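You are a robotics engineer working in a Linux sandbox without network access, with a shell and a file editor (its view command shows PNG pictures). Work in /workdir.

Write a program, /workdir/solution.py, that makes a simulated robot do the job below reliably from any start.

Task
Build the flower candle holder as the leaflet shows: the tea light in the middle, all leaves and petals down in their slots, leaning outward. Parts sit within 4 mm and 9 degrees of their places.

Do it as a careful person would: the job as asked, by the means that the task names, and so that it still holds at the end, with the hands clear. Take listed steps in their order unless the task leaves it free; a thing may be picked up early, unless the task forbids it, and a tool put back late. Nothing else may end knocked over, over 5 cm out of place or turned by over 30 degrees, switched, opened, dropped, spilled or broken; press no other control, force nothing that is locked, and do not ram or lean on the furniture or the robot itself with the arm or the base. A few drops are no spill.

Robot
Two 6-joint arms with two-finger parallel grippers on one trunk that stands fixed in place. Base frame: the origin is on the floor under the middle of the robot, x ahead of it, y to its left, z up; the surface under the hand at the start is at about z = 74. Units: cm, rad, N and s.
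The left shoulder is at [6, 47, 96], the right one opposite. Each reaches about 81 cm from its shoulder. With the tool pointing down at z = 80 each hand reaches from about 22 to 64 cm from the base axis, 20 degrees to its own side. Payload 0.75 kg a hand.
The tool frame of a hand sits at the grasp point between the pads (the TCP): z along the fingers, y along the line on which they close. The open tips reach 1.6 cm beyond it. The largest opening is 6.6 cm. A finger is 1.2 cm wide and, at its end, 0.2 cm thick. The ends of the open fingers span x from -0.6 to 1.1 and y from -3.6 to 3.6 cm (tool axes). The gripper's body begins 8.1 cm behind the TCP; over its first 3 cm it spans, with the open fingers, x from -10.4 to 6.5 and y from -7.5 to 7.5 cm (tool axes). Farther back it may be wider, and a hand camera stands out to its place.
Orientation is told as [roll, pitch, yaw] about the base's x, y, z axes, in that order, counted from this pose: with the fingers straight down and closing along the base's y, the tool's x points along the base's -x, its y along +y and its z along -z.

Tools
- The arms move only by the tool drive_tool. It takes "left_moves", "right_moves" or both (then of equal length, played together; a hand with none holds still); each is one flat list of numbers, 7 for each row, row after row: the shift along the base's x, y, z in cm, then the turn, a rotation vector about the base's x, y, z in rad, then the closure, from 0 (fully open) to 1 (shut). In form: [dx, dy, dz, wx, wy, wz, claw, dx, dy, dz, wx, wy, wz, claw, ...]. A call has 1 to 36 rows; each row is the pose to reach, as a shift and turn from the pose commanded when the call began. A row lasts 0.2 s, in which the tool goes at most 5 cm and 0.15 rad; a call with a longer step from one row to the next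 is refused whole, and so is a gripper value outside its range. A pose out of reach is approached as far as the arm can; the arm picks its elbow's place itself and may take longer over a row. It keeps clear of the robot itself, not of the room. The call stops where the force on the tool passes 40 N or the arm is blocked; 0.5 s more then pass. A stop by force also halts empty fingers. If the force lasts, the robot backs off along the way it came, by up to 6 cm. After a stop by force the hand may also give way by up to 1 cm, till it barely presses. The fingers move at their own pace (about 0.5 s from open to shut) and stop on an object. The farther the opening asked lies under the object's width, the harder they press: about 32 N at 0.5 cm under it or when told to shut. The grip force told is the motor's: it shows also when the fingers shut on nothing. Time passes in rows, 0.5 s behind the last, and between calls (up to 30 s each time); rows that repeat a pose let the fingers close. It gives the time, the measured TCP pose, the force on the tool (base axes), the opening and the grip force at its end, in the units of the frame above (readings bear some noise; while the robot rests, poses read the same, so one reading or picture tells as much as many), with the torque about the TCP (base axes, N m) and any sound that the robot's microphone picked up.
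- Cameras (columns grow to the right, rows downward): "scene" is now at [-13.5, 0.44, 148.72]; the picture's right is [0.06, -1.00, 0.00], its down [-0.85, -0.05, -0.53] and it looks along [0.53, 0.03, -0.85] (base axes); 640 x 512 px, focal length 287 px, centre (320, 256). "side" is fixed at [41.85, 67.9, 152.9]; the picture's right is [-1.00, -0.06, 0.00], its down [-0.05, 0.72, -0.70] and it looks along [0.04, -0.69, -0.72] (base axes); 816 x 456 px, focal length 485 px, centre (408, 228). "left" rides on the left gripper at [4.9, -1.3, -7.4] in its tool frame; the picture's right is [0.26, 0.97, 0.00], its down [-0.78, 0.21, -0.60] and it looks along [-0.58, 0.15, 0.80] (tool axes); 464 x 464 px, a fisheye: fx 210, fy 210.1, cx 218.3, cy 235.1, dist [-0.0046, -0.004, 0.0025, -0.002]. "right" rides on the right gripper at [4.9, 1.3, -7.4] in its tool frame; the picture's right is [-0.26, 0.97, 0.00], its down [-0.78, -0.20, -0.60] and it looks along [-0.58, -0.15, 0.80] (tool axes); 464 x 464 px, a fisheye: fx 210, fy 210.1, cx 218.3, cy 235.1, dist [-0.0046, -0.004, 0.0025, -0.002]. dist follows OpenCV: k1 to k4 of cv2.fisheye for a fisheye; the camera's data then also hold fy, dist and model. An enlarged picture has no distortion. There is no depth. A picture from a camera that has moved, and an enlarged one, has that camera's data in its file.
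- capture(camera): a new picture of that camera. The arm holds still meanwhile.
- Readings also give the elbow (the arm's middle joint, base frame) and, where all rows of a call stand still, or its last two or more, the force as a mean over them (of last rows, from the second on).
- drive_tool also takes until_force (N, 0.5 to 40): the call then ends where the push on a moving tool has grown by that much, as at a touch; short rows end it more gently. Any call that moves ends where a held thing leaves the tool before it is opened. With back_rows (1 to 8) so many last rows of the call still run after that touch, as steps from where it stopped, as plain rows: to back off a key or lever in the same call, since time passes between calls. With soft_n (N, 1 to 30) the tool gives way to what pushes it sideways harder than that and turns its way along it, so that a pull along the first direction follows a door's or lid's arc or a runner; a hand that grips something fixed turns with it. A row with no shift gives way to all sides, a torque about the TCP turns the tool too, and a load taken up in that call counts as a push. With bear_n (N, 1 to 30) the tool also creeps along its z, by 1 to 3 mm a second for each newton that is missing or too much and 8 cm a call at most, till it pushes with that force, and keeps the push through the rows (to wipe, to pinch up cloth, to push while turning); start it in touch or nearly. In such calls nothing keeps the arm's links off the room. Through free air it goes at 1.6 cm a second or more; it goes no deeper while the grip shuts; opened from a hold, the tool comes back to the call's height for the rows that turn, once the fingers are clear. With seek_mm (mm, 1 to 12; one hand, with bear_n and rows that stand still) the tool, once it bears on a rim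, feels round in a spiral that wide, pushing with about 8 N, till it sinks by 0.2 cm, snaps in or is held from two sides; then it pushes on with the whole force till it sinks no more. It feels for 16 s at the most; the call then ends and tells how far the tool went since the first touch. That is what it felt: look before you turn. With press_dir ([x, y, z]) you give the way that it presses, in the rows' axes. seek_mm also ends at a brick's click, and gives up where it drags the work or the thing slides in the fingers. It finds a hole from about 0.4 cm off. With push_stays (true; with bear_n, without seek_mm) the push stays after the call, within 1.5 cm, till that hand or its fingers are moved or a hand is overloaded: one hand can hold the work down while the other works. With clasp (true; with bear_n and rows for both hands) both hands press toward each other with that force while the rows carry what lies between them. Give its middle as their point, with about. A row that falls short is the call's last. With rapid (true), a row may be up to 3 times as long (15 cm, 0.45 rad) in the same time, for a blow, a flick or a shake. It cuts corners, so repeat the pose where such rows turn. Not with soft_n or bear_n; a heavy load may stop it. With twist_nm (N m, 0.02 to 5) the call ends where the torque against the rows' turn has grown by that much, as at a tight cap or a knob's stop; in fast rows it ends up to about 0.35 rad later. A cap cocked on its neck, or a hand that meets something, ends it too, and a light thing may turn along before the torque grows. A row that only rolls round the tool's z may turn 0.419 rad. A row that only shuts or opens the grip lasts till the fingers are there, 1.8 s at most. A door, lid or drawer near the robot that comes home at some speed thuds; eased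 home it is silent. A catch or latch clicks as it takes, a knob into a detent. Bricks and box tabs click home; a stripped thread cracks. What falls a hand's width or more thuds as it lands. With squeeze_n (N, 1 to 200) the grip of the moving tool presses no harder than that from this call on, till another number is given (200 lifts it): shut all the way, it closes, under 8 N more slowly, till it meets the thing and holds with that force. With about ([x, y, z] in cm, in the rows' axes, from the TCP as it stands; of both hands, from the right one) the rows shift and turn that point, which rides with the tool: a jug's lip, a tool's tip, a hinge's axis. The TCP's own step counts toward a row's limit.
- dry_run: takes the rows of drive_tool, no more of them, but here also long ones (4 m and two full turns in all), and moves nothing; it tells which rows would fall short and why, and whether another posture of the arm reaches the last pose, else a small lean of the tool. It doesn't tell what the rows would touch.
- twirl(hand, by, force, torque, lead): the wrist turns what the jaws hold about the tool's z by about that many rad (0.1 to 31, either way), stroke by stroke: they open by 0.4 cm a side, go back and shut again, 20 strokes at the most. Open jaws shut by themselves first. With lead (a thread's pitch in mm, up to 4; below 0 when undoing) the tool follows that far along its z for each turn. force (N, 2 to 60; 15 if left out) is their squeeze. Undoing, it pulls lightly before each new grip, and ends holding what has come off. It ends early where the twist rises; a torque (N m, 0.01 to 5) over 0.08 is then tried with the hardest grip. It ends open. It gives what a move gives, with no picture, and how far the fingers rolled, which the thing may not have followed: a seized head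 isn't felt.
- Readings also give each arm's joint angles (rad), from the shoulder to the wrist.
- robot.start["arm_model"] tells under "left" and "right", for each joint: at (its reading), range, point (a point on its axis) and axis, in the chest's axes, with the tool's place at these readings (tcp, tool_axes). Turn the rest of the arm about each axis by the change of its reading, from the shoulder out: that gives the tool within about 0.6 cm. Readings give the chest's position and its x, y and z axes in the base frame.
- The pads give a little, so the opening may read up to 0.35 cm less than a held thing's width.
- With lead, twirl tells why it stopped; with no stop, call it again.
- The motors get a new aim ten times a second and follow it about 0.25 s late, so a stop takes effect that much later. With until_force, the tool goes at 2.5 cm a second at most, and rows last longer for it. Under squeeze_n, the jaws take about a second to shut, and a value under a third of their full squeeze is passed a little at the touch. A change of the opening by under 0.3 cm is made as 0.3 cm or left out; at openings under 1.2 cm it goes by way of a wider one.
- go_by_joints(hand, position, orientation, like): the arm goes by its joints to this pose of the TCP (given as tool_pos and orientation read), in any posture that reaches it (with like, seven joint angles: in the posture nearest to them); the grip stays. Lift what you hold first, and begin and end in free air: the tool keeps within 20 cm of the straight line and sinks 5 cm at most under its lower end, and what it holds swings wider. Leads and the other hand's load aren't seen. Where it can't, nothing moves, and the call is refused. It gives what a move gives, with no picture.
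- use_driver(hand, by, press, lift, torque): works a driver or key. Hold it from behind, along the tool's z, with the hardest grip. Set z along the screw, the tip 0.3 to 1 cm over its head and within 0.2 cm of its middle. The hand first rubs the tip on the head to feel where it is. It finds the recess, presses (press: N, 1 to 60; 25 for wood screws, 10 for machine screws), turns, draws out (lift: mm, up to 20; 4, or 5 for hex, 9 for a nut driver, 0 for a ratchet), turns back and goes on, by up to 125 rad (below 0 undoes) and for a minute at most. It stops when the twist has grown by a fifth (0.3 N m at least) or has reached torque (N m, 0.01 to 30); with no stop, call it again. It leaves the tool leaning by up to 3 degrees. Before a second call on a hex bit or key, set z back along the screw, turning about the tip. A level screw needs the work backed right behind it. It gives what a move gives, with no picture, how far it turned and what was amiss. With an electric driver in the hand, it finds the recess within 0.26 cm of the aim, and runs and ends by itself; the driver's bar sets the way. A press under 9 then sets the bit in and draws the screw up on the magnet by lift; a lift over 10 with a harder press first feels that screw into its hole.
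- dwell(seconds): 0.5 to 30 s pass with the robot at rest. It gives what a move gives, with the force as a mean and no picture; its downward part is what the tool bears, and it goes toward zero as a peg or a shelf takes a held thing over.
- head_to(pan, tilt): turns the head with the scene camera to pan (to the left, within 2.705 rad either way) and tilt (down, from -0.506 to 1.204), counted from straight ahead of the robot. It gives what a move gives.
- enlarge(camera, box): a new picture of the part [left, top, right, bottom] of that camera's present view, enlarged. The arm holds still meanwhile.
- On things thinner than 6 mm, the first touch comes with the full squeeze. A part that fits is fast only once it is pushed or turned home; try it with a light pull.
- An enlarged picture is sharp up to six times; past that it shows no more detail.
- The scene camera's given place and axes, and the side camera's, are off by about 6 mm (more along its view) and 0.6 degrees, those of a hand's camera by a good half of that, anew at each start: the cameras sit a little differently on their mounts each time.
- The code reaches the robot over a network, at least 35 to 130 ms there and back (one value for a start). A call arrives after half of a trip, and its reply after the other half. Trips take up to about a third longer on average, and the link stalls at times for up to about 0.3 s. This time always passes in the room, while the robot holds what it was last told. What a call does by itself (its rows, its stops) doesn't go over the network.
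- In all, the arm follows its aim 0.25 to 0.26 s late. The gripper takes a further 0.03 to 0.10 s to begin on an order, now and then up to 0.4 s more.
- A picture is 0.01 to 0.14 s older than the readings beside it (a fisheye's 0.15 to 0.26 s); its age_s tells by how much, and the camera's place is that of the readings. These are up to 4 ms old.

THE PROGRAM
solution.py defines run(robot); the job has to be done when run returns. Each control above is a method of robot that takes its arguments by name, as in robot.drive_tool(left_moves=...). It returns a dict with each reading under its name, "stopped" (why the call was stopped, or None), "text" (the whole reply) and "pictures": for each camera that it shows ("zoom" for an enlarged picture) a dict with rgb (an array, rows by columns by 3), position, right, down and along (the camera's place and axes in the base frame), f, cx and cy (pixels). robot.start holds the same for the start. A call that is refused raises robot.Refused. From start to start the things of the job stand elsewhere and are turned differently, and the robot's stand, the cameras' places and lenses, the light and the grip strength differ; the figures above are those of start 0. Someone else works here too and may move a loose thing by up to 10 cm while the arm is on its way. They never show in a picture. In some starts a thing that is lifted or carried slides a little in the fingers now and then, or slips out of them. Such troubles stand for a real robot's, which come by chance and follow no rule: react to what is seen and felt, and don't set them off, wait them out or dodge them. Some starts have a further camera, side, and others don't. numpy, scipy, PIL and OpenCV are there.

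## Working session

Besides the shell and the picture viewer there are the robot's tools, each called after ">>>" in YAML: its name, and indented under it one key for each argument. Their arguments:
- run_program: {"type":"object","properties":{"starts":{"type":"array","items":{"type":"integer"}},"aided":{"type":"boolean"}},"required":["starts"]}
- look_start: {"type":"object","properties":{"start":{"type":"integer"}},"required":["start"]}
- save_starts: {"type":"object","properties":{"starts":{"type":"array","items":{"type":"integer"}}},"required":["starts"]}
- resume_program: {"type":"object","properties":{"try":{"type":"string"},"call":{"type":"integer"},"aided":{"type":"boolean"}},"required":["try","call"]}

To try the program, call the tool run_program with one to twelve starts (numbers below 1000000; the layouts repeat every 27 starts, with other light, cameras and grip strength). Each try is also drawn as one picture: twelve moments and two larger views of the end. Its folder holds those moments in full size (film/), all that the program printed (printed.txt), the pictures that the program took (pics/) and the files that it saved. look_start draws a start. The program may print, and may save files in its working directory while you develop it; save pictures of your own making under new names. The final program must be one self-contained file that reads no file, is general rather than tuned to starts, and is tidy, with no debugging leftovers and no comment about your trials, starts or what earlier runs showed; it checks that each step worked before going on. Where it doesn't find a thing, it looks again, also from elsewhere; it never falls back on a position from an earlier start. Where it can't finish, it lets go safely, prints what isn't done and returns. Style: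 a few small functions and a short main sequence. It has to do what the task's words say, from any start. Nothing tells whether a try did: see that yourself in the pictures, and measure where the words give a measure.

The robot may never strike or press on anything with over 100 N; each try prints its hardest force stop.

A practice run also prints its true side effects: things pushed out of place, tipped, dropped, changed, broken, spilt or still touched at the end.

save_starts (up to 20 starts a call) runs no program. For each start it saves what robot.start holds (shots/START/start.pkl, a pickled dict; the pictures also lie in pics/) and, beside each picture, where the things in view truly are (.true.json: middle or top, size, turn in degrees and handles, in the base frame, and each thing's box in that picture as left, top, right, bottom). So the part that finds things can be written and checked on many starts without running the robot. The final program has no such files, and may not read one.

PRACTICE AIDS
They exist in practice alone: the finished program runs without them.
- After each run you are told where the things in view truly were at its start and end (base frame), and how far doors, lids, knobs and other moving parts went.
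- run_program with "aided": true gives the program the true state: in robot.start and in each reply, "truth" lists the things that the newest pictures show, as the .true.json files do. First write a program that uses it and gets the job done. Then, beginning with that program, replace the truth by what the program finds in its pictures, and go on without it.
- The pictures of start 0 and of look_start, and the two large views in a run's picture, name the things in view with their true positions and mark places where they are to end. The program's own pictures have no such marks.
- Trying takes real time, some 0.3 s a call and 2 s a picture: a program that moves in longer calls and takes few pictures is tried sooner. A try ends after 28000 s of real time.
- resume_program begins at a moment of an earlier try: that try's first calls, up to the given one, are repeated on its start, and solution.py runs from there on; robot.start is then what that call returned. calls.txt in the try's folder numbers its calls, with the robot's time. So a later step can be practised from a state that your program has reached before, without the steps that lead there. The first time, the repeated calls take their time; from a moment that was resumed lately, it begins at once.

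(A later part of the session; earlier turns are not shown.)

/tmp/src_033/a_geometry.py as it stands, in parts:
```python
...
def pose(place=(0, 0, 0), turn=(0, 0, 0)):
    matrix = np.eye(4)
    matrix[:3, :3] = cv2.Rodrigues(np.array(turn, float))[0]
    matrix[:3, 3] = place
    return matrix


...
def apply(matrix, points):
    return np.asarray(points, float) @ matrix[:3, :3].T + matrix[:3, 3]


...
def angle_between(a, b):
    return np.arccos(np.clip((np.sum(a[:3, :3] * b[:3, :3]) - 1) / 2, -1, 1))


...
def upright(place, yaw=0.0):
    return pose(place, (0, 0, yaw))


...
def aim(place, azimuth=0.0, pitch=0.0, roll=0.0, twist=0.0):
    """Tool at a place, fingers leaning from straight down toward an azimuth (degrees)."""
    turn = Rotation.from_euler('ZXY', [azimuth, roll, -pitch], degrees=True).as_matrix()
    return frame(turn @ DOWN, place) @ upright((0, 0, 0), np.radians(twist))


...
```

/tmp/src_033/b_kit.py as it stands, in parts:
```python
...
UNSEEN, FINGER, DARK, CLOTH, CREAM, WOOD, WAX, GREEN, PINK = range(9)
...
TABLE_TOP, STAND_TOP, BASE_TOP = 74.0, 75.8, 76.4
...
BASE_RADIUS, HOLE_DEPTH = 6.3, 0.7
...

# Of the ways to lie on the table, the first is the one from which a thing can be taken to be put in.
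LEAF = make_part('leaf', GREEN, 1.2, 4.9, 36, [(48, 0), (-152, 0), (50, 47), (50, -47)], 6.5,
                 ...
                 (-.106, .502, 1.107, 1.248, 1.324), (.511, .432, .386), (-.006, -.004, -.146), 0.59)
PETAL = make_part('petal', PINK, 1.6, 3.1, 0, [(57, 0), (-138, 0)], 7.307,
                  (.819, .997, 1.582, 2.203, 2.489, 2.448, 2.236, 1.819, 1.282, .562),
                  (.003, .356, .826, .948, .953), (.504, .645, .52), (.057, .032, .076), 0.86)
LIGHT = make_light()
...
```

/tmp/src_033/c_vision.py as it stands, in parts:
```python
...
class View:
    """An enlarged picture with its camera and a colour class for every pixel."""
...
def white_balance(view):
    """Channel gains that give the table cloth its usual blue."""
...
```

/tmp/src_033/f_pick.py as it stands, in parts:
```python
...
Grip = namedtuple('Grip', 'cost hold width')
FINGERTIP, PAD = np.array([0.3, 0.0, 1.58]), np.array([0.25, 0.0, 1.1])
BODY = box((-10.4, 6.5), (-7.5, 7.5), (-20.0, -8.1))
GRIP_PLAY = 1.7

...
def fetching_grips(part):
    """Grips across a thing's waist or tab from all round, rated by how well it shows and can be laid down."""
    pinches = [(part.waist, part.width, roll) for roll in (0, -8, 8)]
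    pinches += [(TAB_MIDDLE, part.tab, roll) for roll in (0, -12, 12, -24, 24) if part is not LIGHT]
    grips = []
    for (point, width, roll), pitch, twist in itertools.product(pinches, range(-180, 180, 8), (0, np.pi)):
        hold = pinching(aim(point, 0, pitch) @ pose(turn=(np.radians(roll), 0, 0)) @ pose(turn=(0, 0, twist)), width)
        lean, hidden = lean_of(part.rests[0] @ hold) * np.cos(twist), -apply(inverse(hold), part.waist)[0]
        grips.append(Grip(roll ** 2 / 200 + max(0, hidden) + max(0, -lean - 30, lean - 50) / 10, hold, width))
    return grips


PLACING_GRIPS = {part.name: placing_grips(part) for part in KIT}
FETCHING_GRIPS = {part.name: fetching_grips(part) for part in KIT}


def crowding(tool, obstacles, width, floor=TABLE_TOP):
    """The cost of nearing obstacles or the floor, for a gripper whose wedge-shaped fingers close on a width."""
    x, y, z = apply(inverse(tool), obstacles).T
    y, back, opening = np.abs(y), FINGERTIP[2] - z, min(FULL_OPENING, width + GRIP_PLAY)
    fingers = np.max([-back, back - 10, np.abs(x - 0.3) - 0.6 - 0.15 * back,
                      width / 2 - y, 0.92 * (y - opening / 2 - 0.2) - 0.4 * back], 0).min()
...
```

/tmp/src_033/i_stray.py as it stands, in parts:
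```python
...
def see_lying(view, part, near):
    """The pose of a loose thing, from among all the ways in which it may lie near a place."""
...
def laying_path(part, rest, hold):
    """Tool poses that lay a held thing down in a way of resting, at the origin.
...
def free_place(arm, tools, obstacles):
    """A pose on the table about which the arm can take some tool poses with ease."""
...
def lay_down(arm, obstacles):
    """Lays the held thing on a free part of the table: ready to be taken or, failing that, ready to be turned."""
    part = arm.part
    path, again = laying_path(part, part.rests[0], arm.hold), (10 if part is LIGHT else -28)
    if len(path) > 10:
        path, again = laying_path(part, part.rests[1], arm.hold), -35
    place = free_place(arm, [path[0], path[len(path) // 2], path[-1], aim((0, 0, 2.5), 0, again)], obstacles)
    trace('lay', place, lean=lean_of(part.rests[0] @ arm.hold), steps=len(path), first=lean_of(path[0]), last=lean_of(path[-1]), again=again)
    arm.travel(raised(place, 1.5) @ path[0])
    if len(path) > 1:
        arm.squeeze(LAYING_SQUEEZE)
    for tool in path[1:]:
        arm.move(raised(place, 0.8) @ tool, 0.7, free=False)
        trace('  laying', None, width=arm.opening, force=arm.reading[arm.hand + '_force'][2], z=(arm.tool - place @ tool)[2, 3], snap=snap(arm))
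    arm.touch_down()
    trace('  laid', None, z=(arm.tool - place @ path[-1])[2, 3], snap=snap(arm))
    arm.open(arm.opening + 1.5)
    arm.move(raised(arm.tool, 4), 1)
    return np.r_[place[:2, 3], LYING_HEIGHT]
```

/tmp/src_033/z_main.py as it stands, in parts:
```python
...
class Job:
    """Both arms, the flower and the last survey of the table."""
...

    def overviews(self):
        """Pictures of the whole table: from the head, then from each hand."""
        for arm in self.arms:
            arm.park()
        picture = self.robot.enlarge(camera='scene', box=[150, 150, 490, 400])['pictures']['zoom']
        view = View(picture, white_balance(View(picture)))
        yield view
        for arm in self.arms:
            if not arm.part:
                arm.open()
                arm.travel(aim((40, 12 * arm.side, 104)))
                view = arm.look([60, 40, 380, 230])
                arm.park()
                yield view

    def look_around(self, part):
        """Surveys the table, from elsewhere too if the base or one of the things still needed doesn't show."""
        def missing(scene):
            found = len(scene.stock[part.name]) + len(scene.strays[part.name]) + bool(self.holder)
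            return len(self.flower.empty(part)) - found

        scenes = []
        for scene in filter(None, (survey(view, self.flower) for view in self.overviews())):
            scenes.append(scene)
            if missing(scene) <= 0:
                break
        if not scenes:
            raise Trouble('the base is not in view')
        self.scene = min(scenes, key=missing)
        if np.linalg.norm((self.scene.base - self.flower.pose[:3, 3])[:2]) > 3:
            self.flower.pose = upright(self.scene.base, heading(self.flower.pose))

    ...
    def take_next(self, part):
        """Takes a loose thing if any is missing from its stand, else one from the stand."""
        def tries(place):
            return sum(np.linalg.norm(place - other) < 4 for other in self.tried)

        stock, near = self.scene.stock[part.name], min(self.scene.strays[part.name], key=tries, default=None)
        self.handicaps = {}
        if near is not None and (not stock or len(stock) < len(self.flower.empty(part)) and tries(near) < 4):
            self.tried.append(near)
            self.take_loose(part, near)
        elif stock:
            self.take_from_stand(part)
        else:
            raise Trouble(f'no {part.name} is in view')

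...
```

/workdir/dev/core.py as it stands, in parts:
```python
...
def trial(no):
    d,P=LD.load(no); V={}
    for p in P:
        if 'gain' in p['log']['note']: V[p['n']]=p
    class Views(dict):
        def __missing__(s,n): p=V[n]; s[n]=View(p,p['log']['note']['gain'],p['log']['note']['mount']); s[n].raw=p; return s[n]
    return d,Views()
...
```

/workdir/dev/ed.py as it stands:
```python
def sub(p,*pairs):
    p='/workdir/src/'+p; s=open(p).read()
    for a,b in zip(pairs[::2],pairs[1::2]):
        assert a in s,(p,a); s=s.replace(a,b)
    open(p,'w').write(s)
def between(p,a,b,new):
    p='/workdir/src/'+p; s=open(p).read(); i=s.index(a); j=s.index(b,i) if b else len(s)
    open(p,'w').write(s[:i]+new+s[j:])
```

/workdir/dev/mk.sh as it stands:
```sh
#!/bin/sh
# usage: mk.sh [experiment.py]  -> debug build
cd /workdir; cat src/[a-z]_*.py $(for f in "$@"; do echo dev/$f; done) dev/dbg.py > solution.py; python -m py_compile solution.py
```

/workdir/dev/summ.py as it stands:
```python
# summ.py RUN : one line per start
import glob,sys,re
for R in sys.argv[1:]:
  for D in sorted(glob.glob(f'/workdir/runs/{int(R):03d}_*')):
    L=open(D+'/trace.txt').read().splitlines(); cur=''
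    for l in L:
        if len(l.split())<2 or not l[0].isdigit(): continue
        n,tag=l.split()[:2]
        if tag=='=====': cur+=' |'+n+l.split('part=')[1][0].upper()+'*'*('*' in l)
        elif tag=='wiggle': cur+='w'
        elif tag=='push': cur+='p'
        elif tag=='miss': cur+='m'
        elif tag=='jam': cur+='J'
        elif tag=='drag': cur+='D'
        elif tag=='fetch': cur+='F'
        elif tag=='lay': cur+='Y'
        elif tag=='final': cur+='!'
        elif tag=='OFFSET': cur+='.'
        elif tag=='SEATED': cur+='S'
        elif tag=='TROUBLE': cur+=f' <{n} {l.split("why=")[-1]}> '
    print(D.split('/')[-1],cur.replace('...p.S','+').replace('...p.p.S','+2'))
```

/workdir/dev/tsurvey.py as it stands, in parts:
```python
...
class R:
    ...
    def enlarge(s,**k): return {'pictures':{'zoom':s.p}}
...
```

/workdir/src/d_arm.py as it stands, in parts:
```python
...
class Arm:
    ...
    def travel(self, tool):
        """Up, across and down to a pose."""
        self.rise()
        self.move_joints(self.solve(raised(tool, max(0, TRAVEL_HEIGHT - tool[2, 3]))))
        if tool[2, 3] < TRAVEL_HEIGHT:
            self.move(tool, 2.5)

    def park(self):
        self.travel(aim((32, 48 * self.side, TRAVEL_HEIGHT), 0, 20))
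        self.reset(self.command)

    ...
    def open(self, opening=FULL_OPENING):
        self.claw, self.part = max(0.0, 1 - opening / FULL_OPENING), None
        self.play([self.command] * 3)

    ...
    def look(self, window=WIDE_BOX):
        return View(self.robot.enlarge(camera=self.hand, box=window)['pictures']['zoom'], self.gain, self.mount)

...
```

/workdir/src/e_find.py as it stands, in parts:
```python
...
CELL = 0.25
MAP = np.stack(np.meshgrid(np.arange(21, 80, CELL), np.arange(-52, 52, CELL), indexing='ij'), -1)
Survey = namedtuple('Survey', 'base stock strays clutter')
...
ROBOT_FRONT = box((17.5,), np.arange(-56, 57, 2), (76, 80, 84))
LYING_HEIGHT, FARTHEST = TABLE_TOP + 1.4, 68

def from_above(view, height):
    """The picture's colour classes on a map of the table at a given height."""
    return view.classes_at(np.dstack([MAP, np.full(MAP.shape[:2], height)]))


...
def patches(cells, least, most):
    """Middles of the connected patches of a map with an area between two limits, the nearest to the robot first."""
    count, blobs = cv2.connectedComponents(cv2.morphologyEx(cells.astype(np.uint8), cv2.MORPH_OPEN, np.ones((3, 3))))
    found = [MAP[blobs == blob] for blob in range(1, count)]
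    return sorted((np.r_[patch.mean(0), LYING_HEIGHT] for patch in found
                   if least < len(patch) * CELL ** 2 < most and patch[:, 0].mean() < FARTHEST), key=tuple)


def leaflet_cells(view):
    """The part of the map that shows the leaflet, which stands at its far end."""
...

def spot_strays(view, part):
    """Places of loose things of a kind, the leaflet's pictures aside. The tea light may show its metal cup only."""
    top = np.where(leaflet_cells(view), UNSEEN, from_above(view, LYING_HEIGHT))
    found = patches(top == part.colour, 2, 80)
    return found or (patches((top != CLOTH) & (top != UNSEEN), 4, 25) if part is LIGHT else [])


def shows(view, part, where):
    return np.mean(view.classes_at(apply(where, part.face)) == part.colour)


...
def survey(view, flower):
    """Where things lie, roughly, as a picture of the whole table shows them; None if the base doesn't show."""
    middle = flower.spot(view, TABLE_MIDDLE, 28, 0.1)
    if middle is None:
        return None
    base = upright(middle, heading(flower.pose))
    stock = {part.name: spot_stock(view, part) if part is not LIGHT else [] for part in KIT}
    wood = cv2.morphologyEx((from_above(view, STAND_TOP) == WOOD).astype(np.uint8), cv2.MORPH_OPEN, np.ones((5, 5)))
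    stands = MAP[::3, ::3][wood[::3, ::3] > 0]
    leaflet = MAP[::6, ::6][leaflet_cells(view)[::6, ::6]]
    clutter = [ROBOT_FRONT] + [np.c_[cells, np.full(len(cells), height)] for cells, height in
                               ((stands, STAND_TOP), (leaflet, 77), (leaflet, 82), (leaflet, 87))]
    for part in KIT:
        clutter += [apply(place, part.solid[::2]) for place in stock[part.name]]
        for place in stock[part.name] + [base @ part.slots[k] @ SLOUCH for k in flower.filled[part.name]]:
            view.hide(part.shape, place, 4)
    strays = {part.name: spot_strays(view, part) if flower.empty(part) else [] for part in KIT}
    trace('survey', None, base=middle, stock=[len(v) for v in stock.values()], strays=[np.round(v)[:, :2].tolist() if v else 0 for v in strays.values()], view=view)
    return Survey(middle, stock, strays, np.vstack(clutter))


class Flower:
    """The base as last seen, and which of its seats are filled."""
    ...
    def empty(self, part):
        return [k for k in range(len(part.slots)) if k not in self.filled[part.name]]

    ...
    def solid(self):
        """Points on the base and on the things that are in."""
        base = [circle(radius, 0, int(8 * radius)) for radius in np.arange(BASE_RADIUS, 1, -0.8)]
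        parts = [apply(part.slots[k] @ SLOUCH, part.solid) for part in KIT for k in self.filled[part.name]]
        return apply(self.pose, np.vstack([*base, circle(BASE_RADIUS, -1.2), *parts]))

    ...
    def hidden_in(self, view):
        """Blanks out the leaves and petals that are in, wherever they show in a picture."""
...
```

View /tmp/m.png

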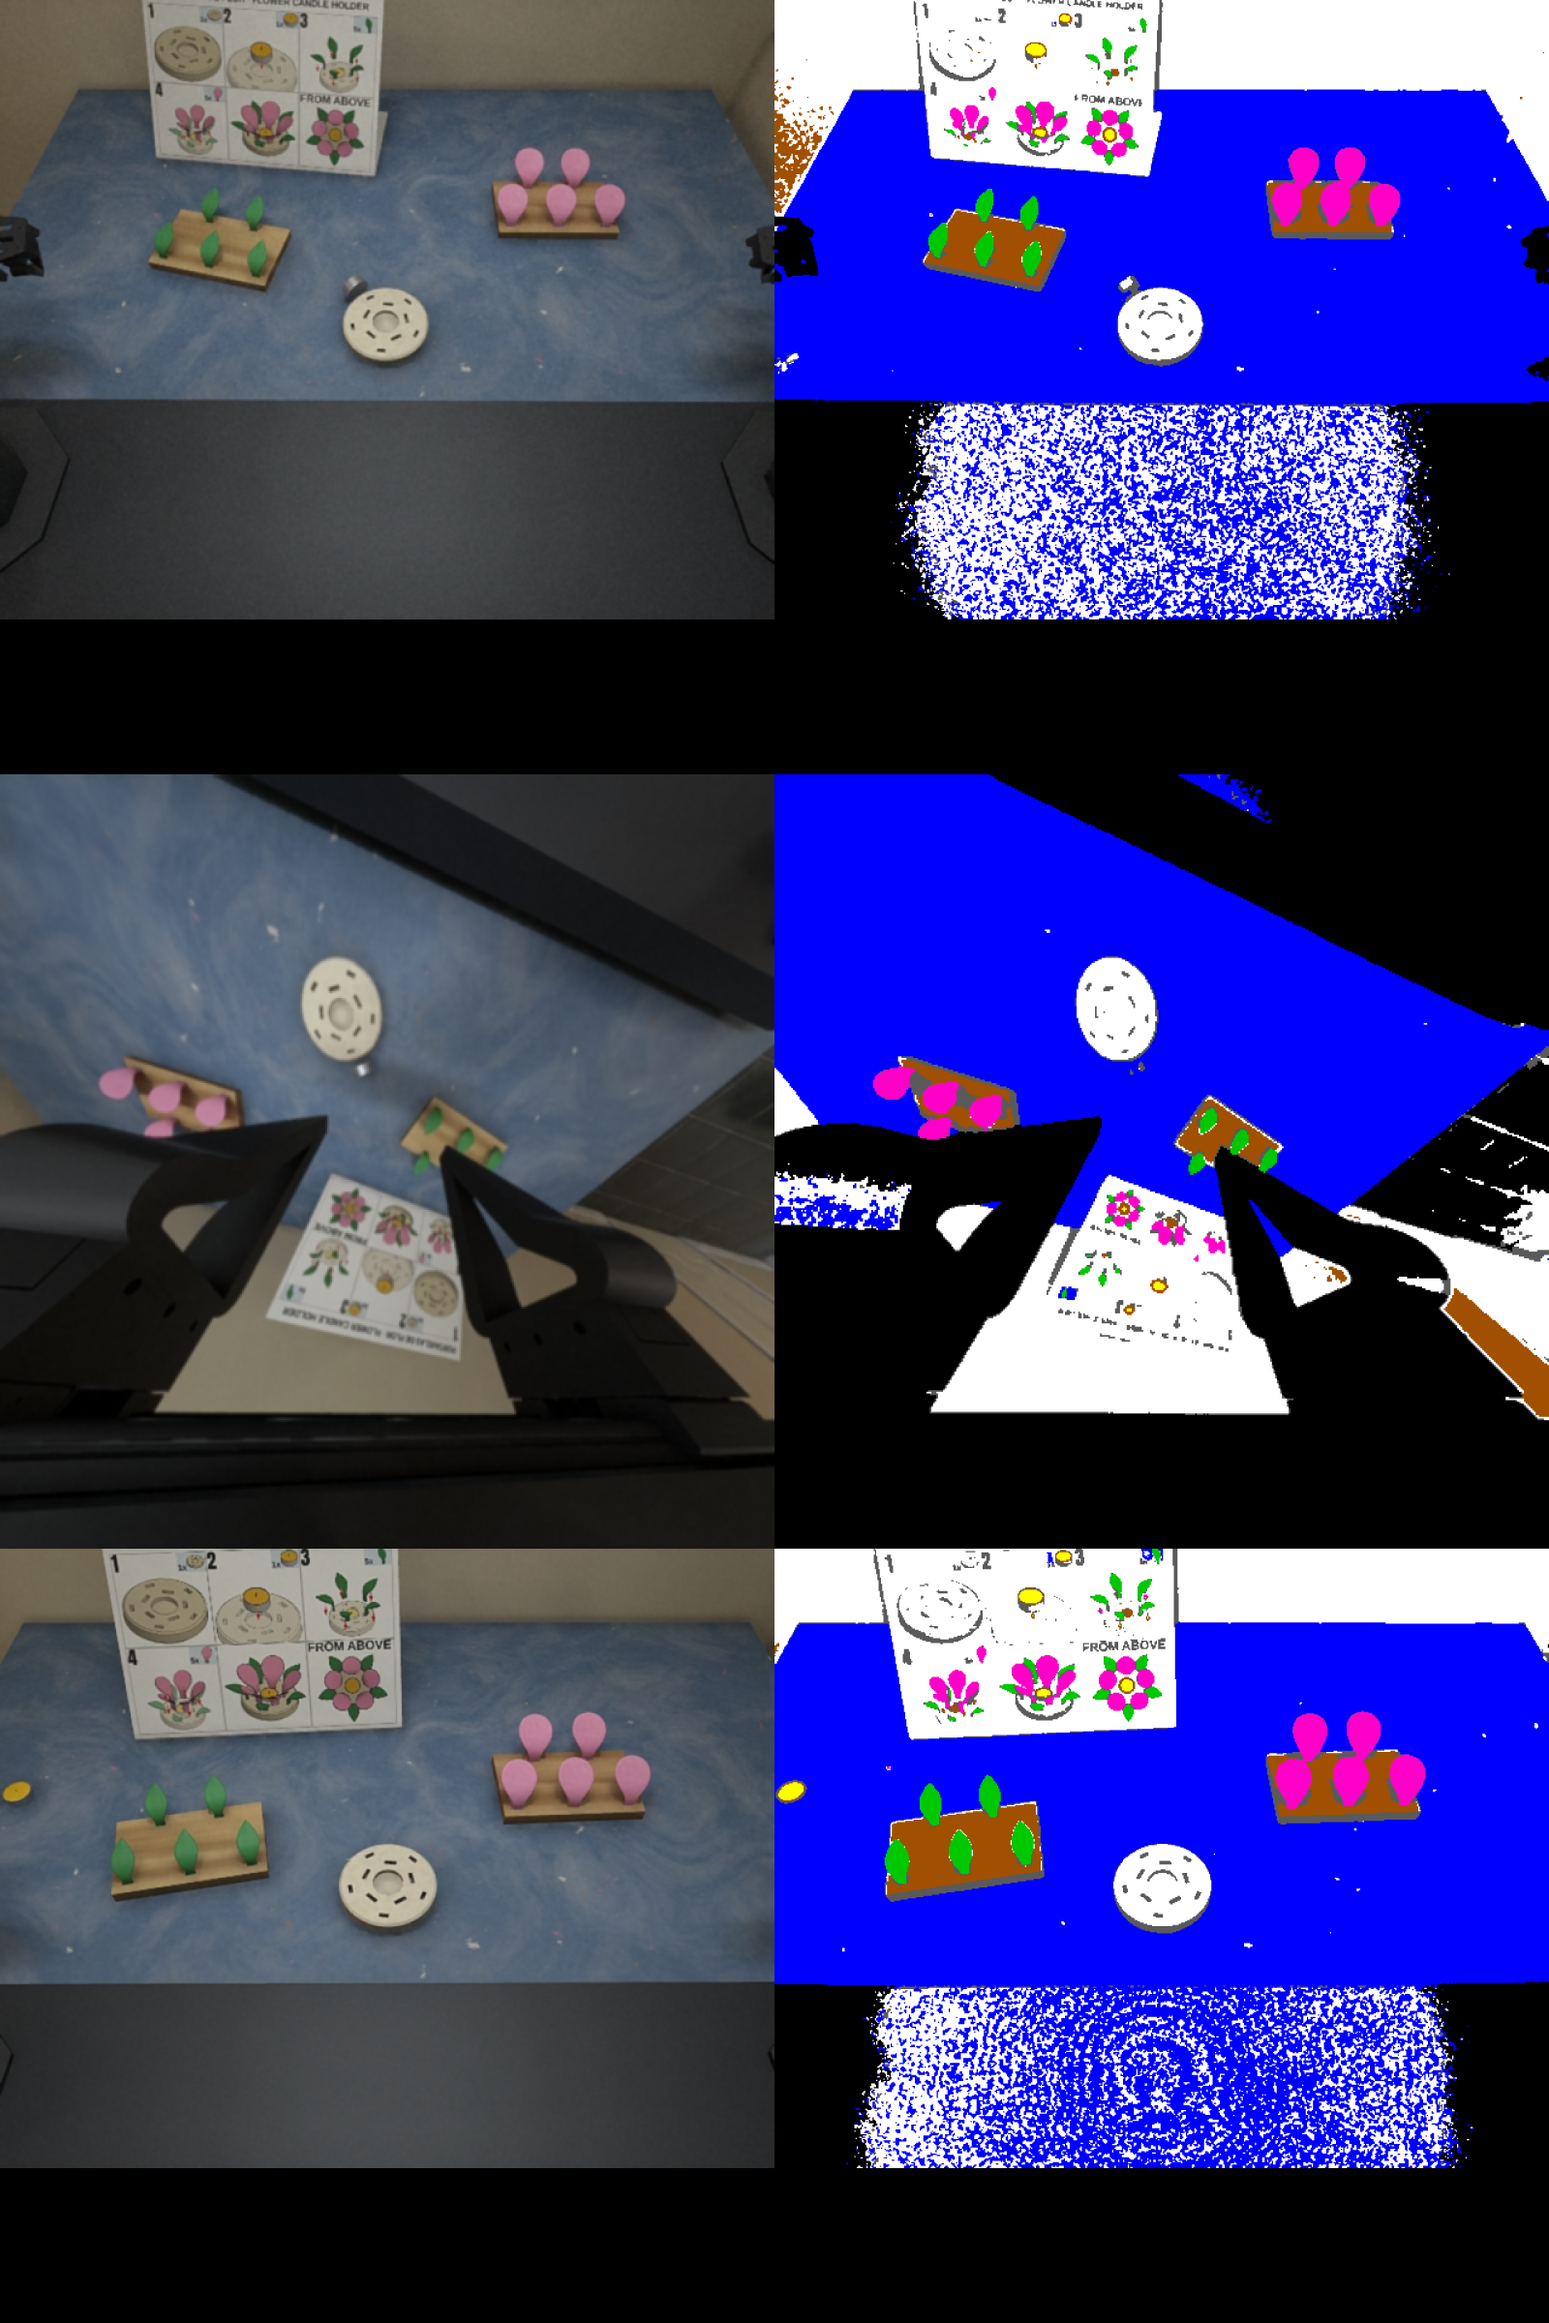

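```bash
cd /workdir/dev; cat > _e.py <<'E'
from ed import *
sub('e_find.py',"np.arange(-52, 52, CELL)","np.arange(-62, 62, CELL)")
between('e_find.py','def spot_strays','def shows','''def spot_strays(view, part, base):
    """Places of loose things of a kind, the leaflet's pictures aside. The tea light may show its metal cup only."""
    top = np.where(leaflet_cells(view), UNSEEN, from_above(view, LYING_HEIGHT))
    found = patches(top == part.colour, 2, 80)
    if found or part is not LIGHT:
        return found
    apart = cv2.dilate(np.isin(top, (WOOD, FINGER, UNSEEN)).astype(np.uint8), np.ones((9, 9))) == 0
    apart &= (MAP[..., 0] > NEAREST) & (np.linalg.norm(MAP - base[:2], axis=2) > BASE_RADIUS + 1)
    return patches(np.isin(top, (CREAM, DARK)) & apart, 3, 25)


''')
sub('e_find.py',"LYING_HEIGHT, FARTHEST = TABLE_TOP + 1.4, 68","LYING_HEIGHT, NEAREST, FARTHEST = TABLE_TOP + 1.4, 23.5, 68",
 "spot_strays(view, part) if","spot_strays(view, part, middle) if")
between('z_main.py','    def overviews','    def look_around','''    def tries(self, place):
        return sum(np.linalg.norm(place - other) < 4 for other in self.tried)

    def overviews(self):
        """Pictures of the whole table: from the head, then from each hand."""
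        for arm in self.arms:
            arm.park()
        for window in ([150, 150, 490, 400], [90, 100, 550, 440]):
            picture = self.robot.enlarge(camera='scene', box=window)['pictures']['zoom']
            yield View(picture, white_balance(View(picture)))
        for arm in self.arms:
            if not arm.part:
                arm.open()
                arm.travel(aim((42, 20 * arm.side, 104)))
                view = arm.look([60, 20, 380, 340])
                arm.park()
                yield view

''')
sub('z_main.py','''            found = len(scene.stock[part.name]) + len(scene.strays[part.name]) + bool(self.holder)
            return len(self.flower.empty(part)) - found
''','''            loose = sum(self.tries(place) < 2 for place in scene.strays[part.name])
            return len(self.flower.empty(part)) - len(scene.stock[part.name]) - loose - bool(self.holder)
''','''        def tries(place):
            return sum(np.linalg.norm(place - other) < 4 for other in self.tried)

''','',"key=tries, default","key=self.tries, default","and tries(near) < 4","and self.tries(near) < 4")
sub('b_kit.py',"[(57, 0), (-138, 0)], 7.307,","[(57, 0), (-138, 0), (57, 70), (57, -70)], 7.307,",
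"# Of the ways to lie on the table, the first","# Of the ways to lie or lean, the first")
sub('f_pick.py','''    return grips


PLACING''','''    return grips


def face_grips(part):
    """Grips on the two faces of a blade's outer half, for one that leans on its edge."""
    outward = part.solid[-1] * (1, 0, 1) - part.waist
    blade = pose(part.waist + outward / 3, (0, np.arctan2(outward[0], outward[2]), 0))
    return [Grip(3 + roll ** 2 / 200, blade @ aim((0, 0, 0), azimuth, pitch, roll) @ pose(-PAD), BLADE_THICKNESS)
            for azimuth in (-90, 90) for pitch in range(-180, 180, 10) for roll in (0, -12, 12) if part is not LIGHT]


PLACING''',"{part.name: fetching_grips(part) for","{part.name: fetching_grips(part) + face_grips(part) for",
"GRIP_PLAY = 1.7","GRIP_PLAY, BLADE_THICKNESS = 1.7, 0.6")
between('i_stray.py',"    path, again = laying_path","    trace('lay'","""    paths = [laying_path(part, rest, arm.hold) for rest in part.rests]
    path, again = min(paths, key=lambda tools: max(len(tools), 10)), aim((0, 0, 2.5), 0, 10 if part is LIGHT else -30)
    place = free_place(arm, [path[0], path[len(path) // 2], path[-1], again], obstacles)
""")
sub('i_stray.py',", again=again)",", rest=[p is path for p in paths].index(True))")
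E
python _e.py; cat > t.py <<'E'
from core import *
import core
res=[]
def trace(tag,G=None,view=None,shapes=None,**k):
    if tag=='lying': res.append((G,k))
core.trace=trace
for D in sorted(glob.glob('/workdir/runs/03[123]_*')):
    d,V=trial(D); seen=0
    for i,x in enumerate(d['notes']):
        if x['tag']=='lying' and tuple(x['shapes'][0][1])==(PINK,) and x['share']>.55:
            n=x['view']; v=V[n]; near=apply(x['G'],PETAL.waist)
            fl=Flower(); fl.filled={'tea light':{0},'leaf':set(range(5)),'petal':set()}
            tr=[y for y in d['notes'][:i] if y['tag'] in('  track',)][-1]; fl.pose=tr['pose']
            for k in range(5):
                nums=[y for y in d['notes'][:i] if y['tag']=='SEATED' and tuple(y['shapes'][0][1])==(PINK,)]
            # filled petal slots from the last tracked shapes
            emp=[np.mean(p,0) for p in tr['shapes'][2][0]]
            fl.filled['petal']={k for k in range(5) if all(np.linalg.norm(e-PETAL.slots[k][:3,3])>.1 for e in emp)}
            for y in nums[-1:]:
                if y['n']>=tr['n']: fl.filled['petal'].add(int(np.argmin([np.linalg.norm((fl.pose@s-y['pose'])[:3,3]) for s in PETAL.slots])))
            fl.hidden_in(v); res.clear()
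            try: see_lying(v,PETAL,near)
            except Trouble: pass
            G,k=res[0]
            print(D[-11:],n,'old',round(x['share'],2),round(x['tilt']),round(x['roll']),'new',round(k['share'],2),round(k['tilt']),round(k['roll']),'diff',round(np.degrees(angle_between(G,x['G']))),flush=True)
            seen+=1
            if seen>=9: break
E
time python t.py
```

```text
/031_start2 442 old 0.94 59 2 new 0.94 59 2 diff 0
/031_start2 473 old 0.97 56 2 new 0.95 56 2 diff 0
/031_start2 712 old 0.63 134 3 new 1.0 134 3 diff 0
/031_start2 742 old 0.94 132 -1 new 0.93 131 0 diff 2
/031_start2 779 old 0.94 57 -2 new 0.94 57 -2 diff 0
032_start12 490 old 0.95 58 2 new 0.96 58 2 diff 0
032_start12 516 old 0.94 59 -1 new 0.95 59 -1 diff 0
032_start12 595 old 0.95 131 0 new 0.96 132 0 diff 0
032_start12 618 old 0.96 132 0 new 0.96 132 0 diff 0
032_start12 646 old 0.96 134 -2 new 0.96 134 -3 diff 0
032_start12 680 old 0.95 59 1 new 0.95 59 1 diff 0
032_start13 484 old 0.96 60 3 new 0.97 60 3 diff 0
032_start13 510 old 0.97 60 3 new 0.97 59 3 diff 0
032_start13 530 old 0.93 60 3 new 0.93 60 3 diff 0
032_start13 548 old 0.93 60 3 new 0.94 60 3 diff 0
032_start13 568 old 0.96 60 3 new 0.96 60 3 diff 0
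032_start13 586 old 0.94 60 3 new 0.94 60 3 diff 0
032_start13 604 old 0.96 60 3 new 0.94 60 3 diff 0
032_start13 622 old 0.94 60 3 new 0.94 60 3 diff 0
032_start13 642 old 0.97 60 3 new 0.97 60 3 diff 0
032_start14 442 old 0.87 73 4 new 0.87 73 4 diff 0
032_start14 458 old 0.91 55 1 new 0.95 55 1 diff 0
032_start14 474 old 0.95 55 1 new 0.95 55 1 diff 0
032_start14 490 old 0.94 55 1 new 0.95 55 1 diff 0
032_start14 506 old 0.93 56 1 new 0.96 56 1 diff 0
032_start14 522 old 0.94 55 1 new 0.96 55 1 diff 0
032_start14 538 old 0.95 56 1 new 0.94 56 1 diff 0
032_start14 554 old 0.94 55 1 new 0.95 56 1 diff 0
032_start14 570 old 0.93 55 1 new 0.96 55 1 diff 0
032_start15 606 old 0.89 77 0 new 0.88 77 0 diff 0
032_start15 635 old 0.98 58 -1 new 0.98 58 -1 diff 0
032_start15 703 old 0.91 58 -1 new 0.91 58 -1 diff 0
032_start15 732 old 0.93 58 -1 new 0.93 58 -1 diff 0
032_start15 893 old 0.96 2 0 new 0.95 2 0 diff 0
033_start13 540 old 0.9 62 2 new 0.9 62 2 diff 0
033_start13 567 old 0.95 55 -2 new 0.98 55 -2 diff 1
033_start13 640 old 0.91 75 -1 new 0.92 75 -1 diff 0
033_start13 669 old 0.93 57 2 new 0.93 57 2 diff 0
033_start13 747 old 0.95 75 -1 new 0.94 75 -1 diff 0
033_start13 772 old 0.89 74 0 new 0.89 74 0 diff 0
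033_start13 795 old 0.95 75 0 new 0.94 75 0 diff 0
033_start13 818 old 0.96 75 0 new 0.95 75 0 diff 0
033_start13 934 old 0.95 65 3 new 0.97 66 2 diff 1
033_start14 369 old 0.89 75 -1 new 0.9 76 -1 diff 1
033_start14 477 old 0.88 33 -2 new 0.91 32 -3 diff 1
033_start14 497 old 0.84 37 0 new 0.85 37 0 diff 0
033_start14 529 old 0.95 58 2 new 0.95 58 2 diff 0
033_start14 593 old 0.93 45 -2 new 0.93 45 -1 diff 0
033_start14 625 old 0.96 57 1 new 0.96 57 1 diff 0
033_start14 696 old 0.72 120 -36 new 0.71 17 7 diff 168
033_start14 712 old 0.73 9 -9 new 0.71 6 -5 diff 6
033_start14 732 old 0.78 18 -12 new 0.85 104 75 diff 160
real	3m55.313s
user	3m52.058s
sys	0m1.896s
```

```bash
cd /workdir/dev; cat > _e.py <<'E'
from ed import *
sub('b_kit.py',"[(57, 0), (-138, 0), (57, 70), (57, -70)], 7.307,","\n                  [(57, 0), (-138, 0), (57, 60), (57, -60), (57, 100), (57, -100)], 7.307,","3.1, 0, \n","3.1, 0,\n")
E
python _e.py; cat > e_light0.py <<'E'

_step=Job.step
def _step_light(s):
    if not s.flower.empty(LIGHT): s.done=True; return
    _step(s)
Job.step=_step_light
MOST_SETBACKS=8
SNAP=1
E
sh mk.sh e_light0.py
```

```text
(no output)
```

>>> resume_program:
  try: "034_start6"
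  call: 148
  aided: true

```text
start 6: the program ran to its end; ended at 500 s after 145 calls; force stops 0; side effects: none; picture: runs/035_start6/film.png
truly, at the start (base frame, cm): flower base middle [46.9, 0.6, 75.2], turned -102.0 degrees; yellow tea light middle [47.4, 13.0, 74.7], turned -81.0 degrees; clay leaf middle [48.3, 36.8, 77.0], turned -104.0 degrees; clay leaf middle [46.4, 29.0, 77.0], turned -104.0 degrees; clay leaf middle [44.5, 21.2, 77.0], turned -104.0 degrees; clay leaf middle [56.1, 30.8, 77.0], turned -104.0 degrees; clay leaf middle [54.2, 23.0, 77.0], turned -104.0 degrees; clay petal middle [55.3, -19.7, 77.8], turned -90.0 degrees; clay petal middle [55.2, -27.7, 77.9], turned -90.0 degrees; clay petal middle [55.2, -35.7, 77.8], turned -90.0 degrees; clay petal middle [64.3, -23.8, 77.8], turned -90.0 degrees; clay petal middle [64.2, -31.8, 77.8], turned -90.0 degrees; leaf stand middle [48.6, 28.5, 74.9], turned -104.0 degrees; leaflet middle [78.5, 23.2, 87.3], turned -97.0 degrees
truly, at the end (base frame, cm): flower base middle [33.5, 1.2, 75.2], turned -97.0 degrees; yellow tea light middle [33.6, 1.1, 76.4], turned 28.0 degrees; clay leaf middle [48.3, 36.8, 77.0], turned -104.0 degrees; clay leaf middle [46.4, 29.0, 77.0], turned -104.0 degrees; clay leaf middle [44.5, 21.2, 77.0], turned -104.0 degrees; clay leaf middle [56.1, 30.8, 77.0], turned -104.0 degrees; clay leaf middle [54.2, 23.0, 77.0], turned -104.0 degrees; clay petal middle [55.3, -19.7, 77.8], turned -90.0 degrees; clay petal middle [55.2, -27.7, 77.9], turned -90.0 degrees; clay petal middle [55.2, -35.7, 77.8], turned -90.0 degrees; clay petal middle [64.3, -23.8, 77.8], turned -90.0 degrees; clay petal middle [64.2, -31.8, 77.8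], turned -90.0 degrees; leaf stand middle [48.6, 28.5, 74.9], turned -104.0 degrees; petal stand middle [57.6, -27.7, 74.9], turned -90.0 degrees
calls 144 pictures 45 clock [500.4] cpu 10
```

>>> resume_program:
  try: "034_start4"
  call: 68
  aided: true

```text
start 4: the program ran to its end; ended at 213 s after 71 calls; force stops 0; side effects: none; picture: runs/036_start4/film.png
truly, at the start (base frame, cm): flower base middle [54.3, -2.0, 75.2], turned -95.0 degrees; yellow tea light middle [44.5, 9.7, 74.7], turned -121.0 degrees; clay leaf middle [37.5, 34.4, 77.0], turned -79.0 degrees; clay leaf middle [38.9, 26.5, 77.0], turned -79.0 degrees; clay leaf middle [40.4, 18.7, 77.0], turned -79.0 degrees; clay leaf middle [47.0, 32.1, 77.0], turned -79.0 degrees; clay leaf middle [48.5, 24.3, 77.0], turned -79.0 degrees; clay petal middle [49.8, -18.1, 77.8], turned -87.0 degrees; clay petal middle [50.2, -26.1, 77.9], turned -87.0 degrees; clay petal middle [50.5, -34.1, 77.8], turned -87.0 degrees; clay petal middle [59.0, -21.7, 77.8], turned -87.0 degrees; clay petal middle [59.3, -29.7, 77.8], turned -87.0 degrees; leaf stand middle [41.1, 26.9, 74.9], turned -79.0 degrees; petal stand middle [52.5, -26.0, 74.9], turned -87.0 degrees
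truly, at the end (base frame, cm): flower base middle [34.9, 0.0, 75.2], turned -96.0 degrees; yellow tea light middle [35.0, 0.0, 76.4], turned 158.0 degrees; clay leaf middle [37.5, 34.4, 77.0], turned -79.0 degrees; clay leaf middle [38.9, 26.5, 77.0], turned -79.0 degrees; clay leaf middle [40.4, 18.7, 77.0], turned -79.0 degrees; clay leaf middle [47.0, 32.1, 77.0], turned -79.0 degrees; clay leaf middle [48.5, 24.3, 77.0], turned -79.0 degrees; clay petal middle [49.8, -18.1, 77.8], turned -87.0 degrees; clay petal middle [50.2, -26.1, 77.9], turned -87.0 degrees; clay petal middle [50.5, -34.1, 77.8], turned -87.0 degrees; clay petal middle [59.0, -21.7, 77.8], turned -87.0 degrees; clay petal middle [59.3, -29.7, 77.8], turned -87.0 degrees; leaf stand middle [41.1, 26.9, 74.9], turned -79.0 degrees; petal stand middle [52.5, -26.0, 74.9], turned -87.0 degrees
calls 70 pictures 24 clock [213.2] cpu 4
```

```bash
cd /workdir/dev; python summ.py 35 36; grep -v -E "track|held|flower|OFFSET" ../runs/035_start6/trace.txt | cut -c1-190 | head -70; cat > e_state.py <<'E'

_fi=Flower.__init__
def _finit(s):
    _fi(s); s.pose=upright((31.9,2.9,BASE_TOP),np.radians(16.8)); s.filled={'tea light':{0},'leaf':set(range(5)),'petal':{0,1,2,4}}
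Flower.__init__=_finit
MOST_SETBACKS=10
E
sh mk.sh e_state.py
```

```text
035_start6  |24T*F <30 the tea light is not where it was>  |49T*FY |87T*...m..m..w.p.S
036_start4  |20T*...w.m..p.S
16 survey  base=[34.5   0.25 76.4 ] stock=[0, 5, 5] strays=[[[42.0, 5.0]], 0, 0]
20 lying [35.51  4.35 77.64] [-122.    10.7  122. ] share=0.00 tilt=90.00 roll=0.00 low=75.74
24 lying [41.49  6.84 75.82] [-26.6  82.7  26.6] share=0.95 tilt=85.83 roll=-1.28 low=73.80
24 =====  part=tea light* cost=6.66 number=None ready=False hand=left
24 fetch 
30 loose [42.29  0.24 73.45] [-26.6  82.7  26.6] share=0.00 moved=[ 0.8  -6.6  -2.37]
30 TROUBLE  why=the tea light is not where it was
36 survey  base=[34.5   0.25 76.4 ] stock=[0, 5, 5] strays=[[[42.0, 5.0]], 0, 0]
40 lying [35.44  4.45 77.65] [-122.    10.7  122. ] share=0.00 tilt=90.00 roll=0.00 low=75.75
44 lying [48.51  2.63 75.28] [ 31.3  86.  -31.3] share=0.00 tilt=90.00 roll=0.00 low=73.38
49 lying [41.23  7.1  75.64] [-24.9  82.6  27.4] share=0.90 tilt=85.24 roll=0.26 low=73.61
49 =====  part=tea light* cost=7.38 number=None ready=False hand=left
49 fetch 
54 loose [40.73  7.38 74.94] [-25.3  83.7  27.4] share=0.92 moved=[-0.5   0.28 -0.7 ]
54 plan  cost=3.45 hand=left width=3.80 lean=60.00 slope=26.33 roll=0.00 flip=True crowd=0.04
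56 loose [40.33  6.99 74.98] [-25.   83.9  27. ] share=0.96 moved=[-0.4  -0.39  0.04]
58 loose [40.2   6.72 75.07] [-24.9  83.1  27.3] share=0.92 moved=[-0.14 -0.27  0.08]
60 loose [40.23  6.69 75.09] [-24.1  82.2  27. ] share=0.98 moved=[ 0.03 -0.03  0.02]
62 loose [40.33  6.71 75.14] [-24.7  83.5  26.9] share=0.97 moved=[0.1  0.02 0.05]
62 grip [-0.05 -0.03 -0.08] [0.  1.5 0.4]
63 shut  width=3.70
63 out  shift=[0. 0. 0.] cost=0.00 straight=0.00
64 lay [31. 28. 74.] [ 0.  0. 90.] lean=61.54 steps=5 first=29.54 last=31.54 rest=0
70 snap 
70   laying  width=3.73 force=2.60 z=0.73 snap=None
72 snap 
72   laying  width=3.73 force=4.60 z=0.92 snap=None
74 snap 
74   laying  width=3.73 force=3.50 z=0.76 snap=None
76 snap 
76   laying  width=3.73 force=3.60 z=0.82 snap=None
77   down  depth=0.25 lag=0.16 force=4.90
78   down  depth=0.50 lag=0.31 force=7.30
80 snap 
80   laid  z=0.64 snap=None
87 lying [30.25 28.68 75.55] [ 1.7 -4.7 40. ] share=0.94 tilt=4.90 roll=-0.06 low=73.74
87 =====  part=tea light* cost=0.28 number=0 ready=True hand=left
92 loose [30.5 28.8 75.6] [  3.5  -0.8 -37.1] share=1.00 moved=[0.24 0.12 0.05]
92 plan  cost=0.26 hand=left width=3.80 lean=6.00 slope=6.67 roll=0.00 flip=False crowd=0
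94 loose [30.14 28.41 75.61] [  3.5  -3.  -37.1] share=0.97 moved=[-0.35 -0.39  0.02]
96 loose [29.92 28.   75.65] [  3.2  -0.8 -37.1] share=1.00 moved=[-0.22 -0.41  0.04]
98 loose [30.   28.07 75.65] [  3.4  -0.8 -37.1] share=0.99 moved=[0.07 0.07 0.  ]
98 grip [-0.14 -0.08 -0.06] [ 0.3 -0.1  0.1]
99 shut  width=3.70
99 out  shift=[0. 0. 0.] cost=0.00 straight=0.00
104 base [34.08  1.27 76.13] [  3.7  -3.8 -11.9] share=1.00 moved=[ 1.34 -0.89 -0.46] yaw=0.00
113 miss 
120 miss 
127 wiggle 
131 push  force=1
139 SEATED [-0.01 -0.    0.  ] [ 0.5 -0.5  0. ] share=0.97
```

>>> resume_program:
  try: "033_start14"
  call: 692
  aided: true

```text
start 14: the program ran to its end; ended at 1687 s after 316 calls; force stops 1, the hardest at 40 N; side effects: none; picture: runs/037_start14/film.png
truly, at the start (base frame, cm): flower base middle [54.1, -0.1, 75.2], turned -80.0 degrees; yellow tea light middle [36.5, 6.2, 74.7], turned -53.0 degrees; clay leaf middle [41.7, 37.6, 77.0], turned -118.0 degrees; clay leaf middle [37.9, 30.6, 77.0], turned -118.0 degrees; clay leaf middle [34.1, 23.5, 77.0], turned -118.0 degrees; clay leaf middle [47.7, 29.8, 77.0], turned -118.0 degrees; clay leaf middle [43.9, 22.8, 77.0], turned -118.0 degrees; clay petal middle [36.6, -10.0, 77.8], turned -104.0 degrees; clay petal middle [34.6, -17.8, 77.9], turned -104.0 degrees; clay petal middle [32.6, -25.6, 77.8], turned -104.0 degrees; clay petal middle [44.3, -16.1, 77.8], turned -104.0 degrees; clay petal middle [42.4, -23.9, 77.8], turned -104.0 degrees; petal stand middle [36.9, -18.4, 74.9], turned -104.0 degrees; leaf stand middle [39.9, 29.5, 74.9], turned -118.0 degrees
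truly, at the end (base frame, cm): flower base middle [32.8, 4.0, 75.2], turned -75.0 degrees; yellow tea light middle [32.8, 4.1, 76.4], turned -54.0 degrees; clay leaf middle [25.8, 2.2, 77.6], turned 105.0 degrees; clay leaf middle [37.2, 9.6, 77.6], turned -39.0 degrees; clay leaf middle [28.8, 10.0, 77.6], turned 33.0 degrees; clay leaf middle [39.5, 1.5, 77.6], turned -111.0 degrees; clay leaf middle [32.4, -3.2, 77.6], turned 177.0 degrees; clay petal middle [27.8, 5.8, 78.5], turned 69.0 degrees; clay petal middle [33.0, 9.2, 78.5], turned -3.0 degrees; clay petal middle [37.8, 5.4, 78.4], turned -75.0 degrees; clay petal middle [29.5, -0.1, 78.5], turned 141.0 degrees; clay petal middle [35.6, -0.4, 78.5], turned -147.0 degrees; leaf stand middle [39.9, 29.6, 74.9], turned -118.0 degrees; petal stand middle [37.1, -18.3, 74.9], turned -104.0 degrees
33 !! ['left hand out of reach, approached as far as the arm can'] None
35 !! ['left hand out of reach, approached as far as the arm can'] None
37 !! ['left hand out of reach, approached as far as the arm can'] None
63 !! ['right hand out of reach, approached as far as the arm can'] None
65 !! ['right hand out of reach, approached as far as the arm can'] None
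67 !! ['right hand out of reach, approached as far as the arm can'] None
calls 315 pictures 93 clock [1686.7] cpu 77
```

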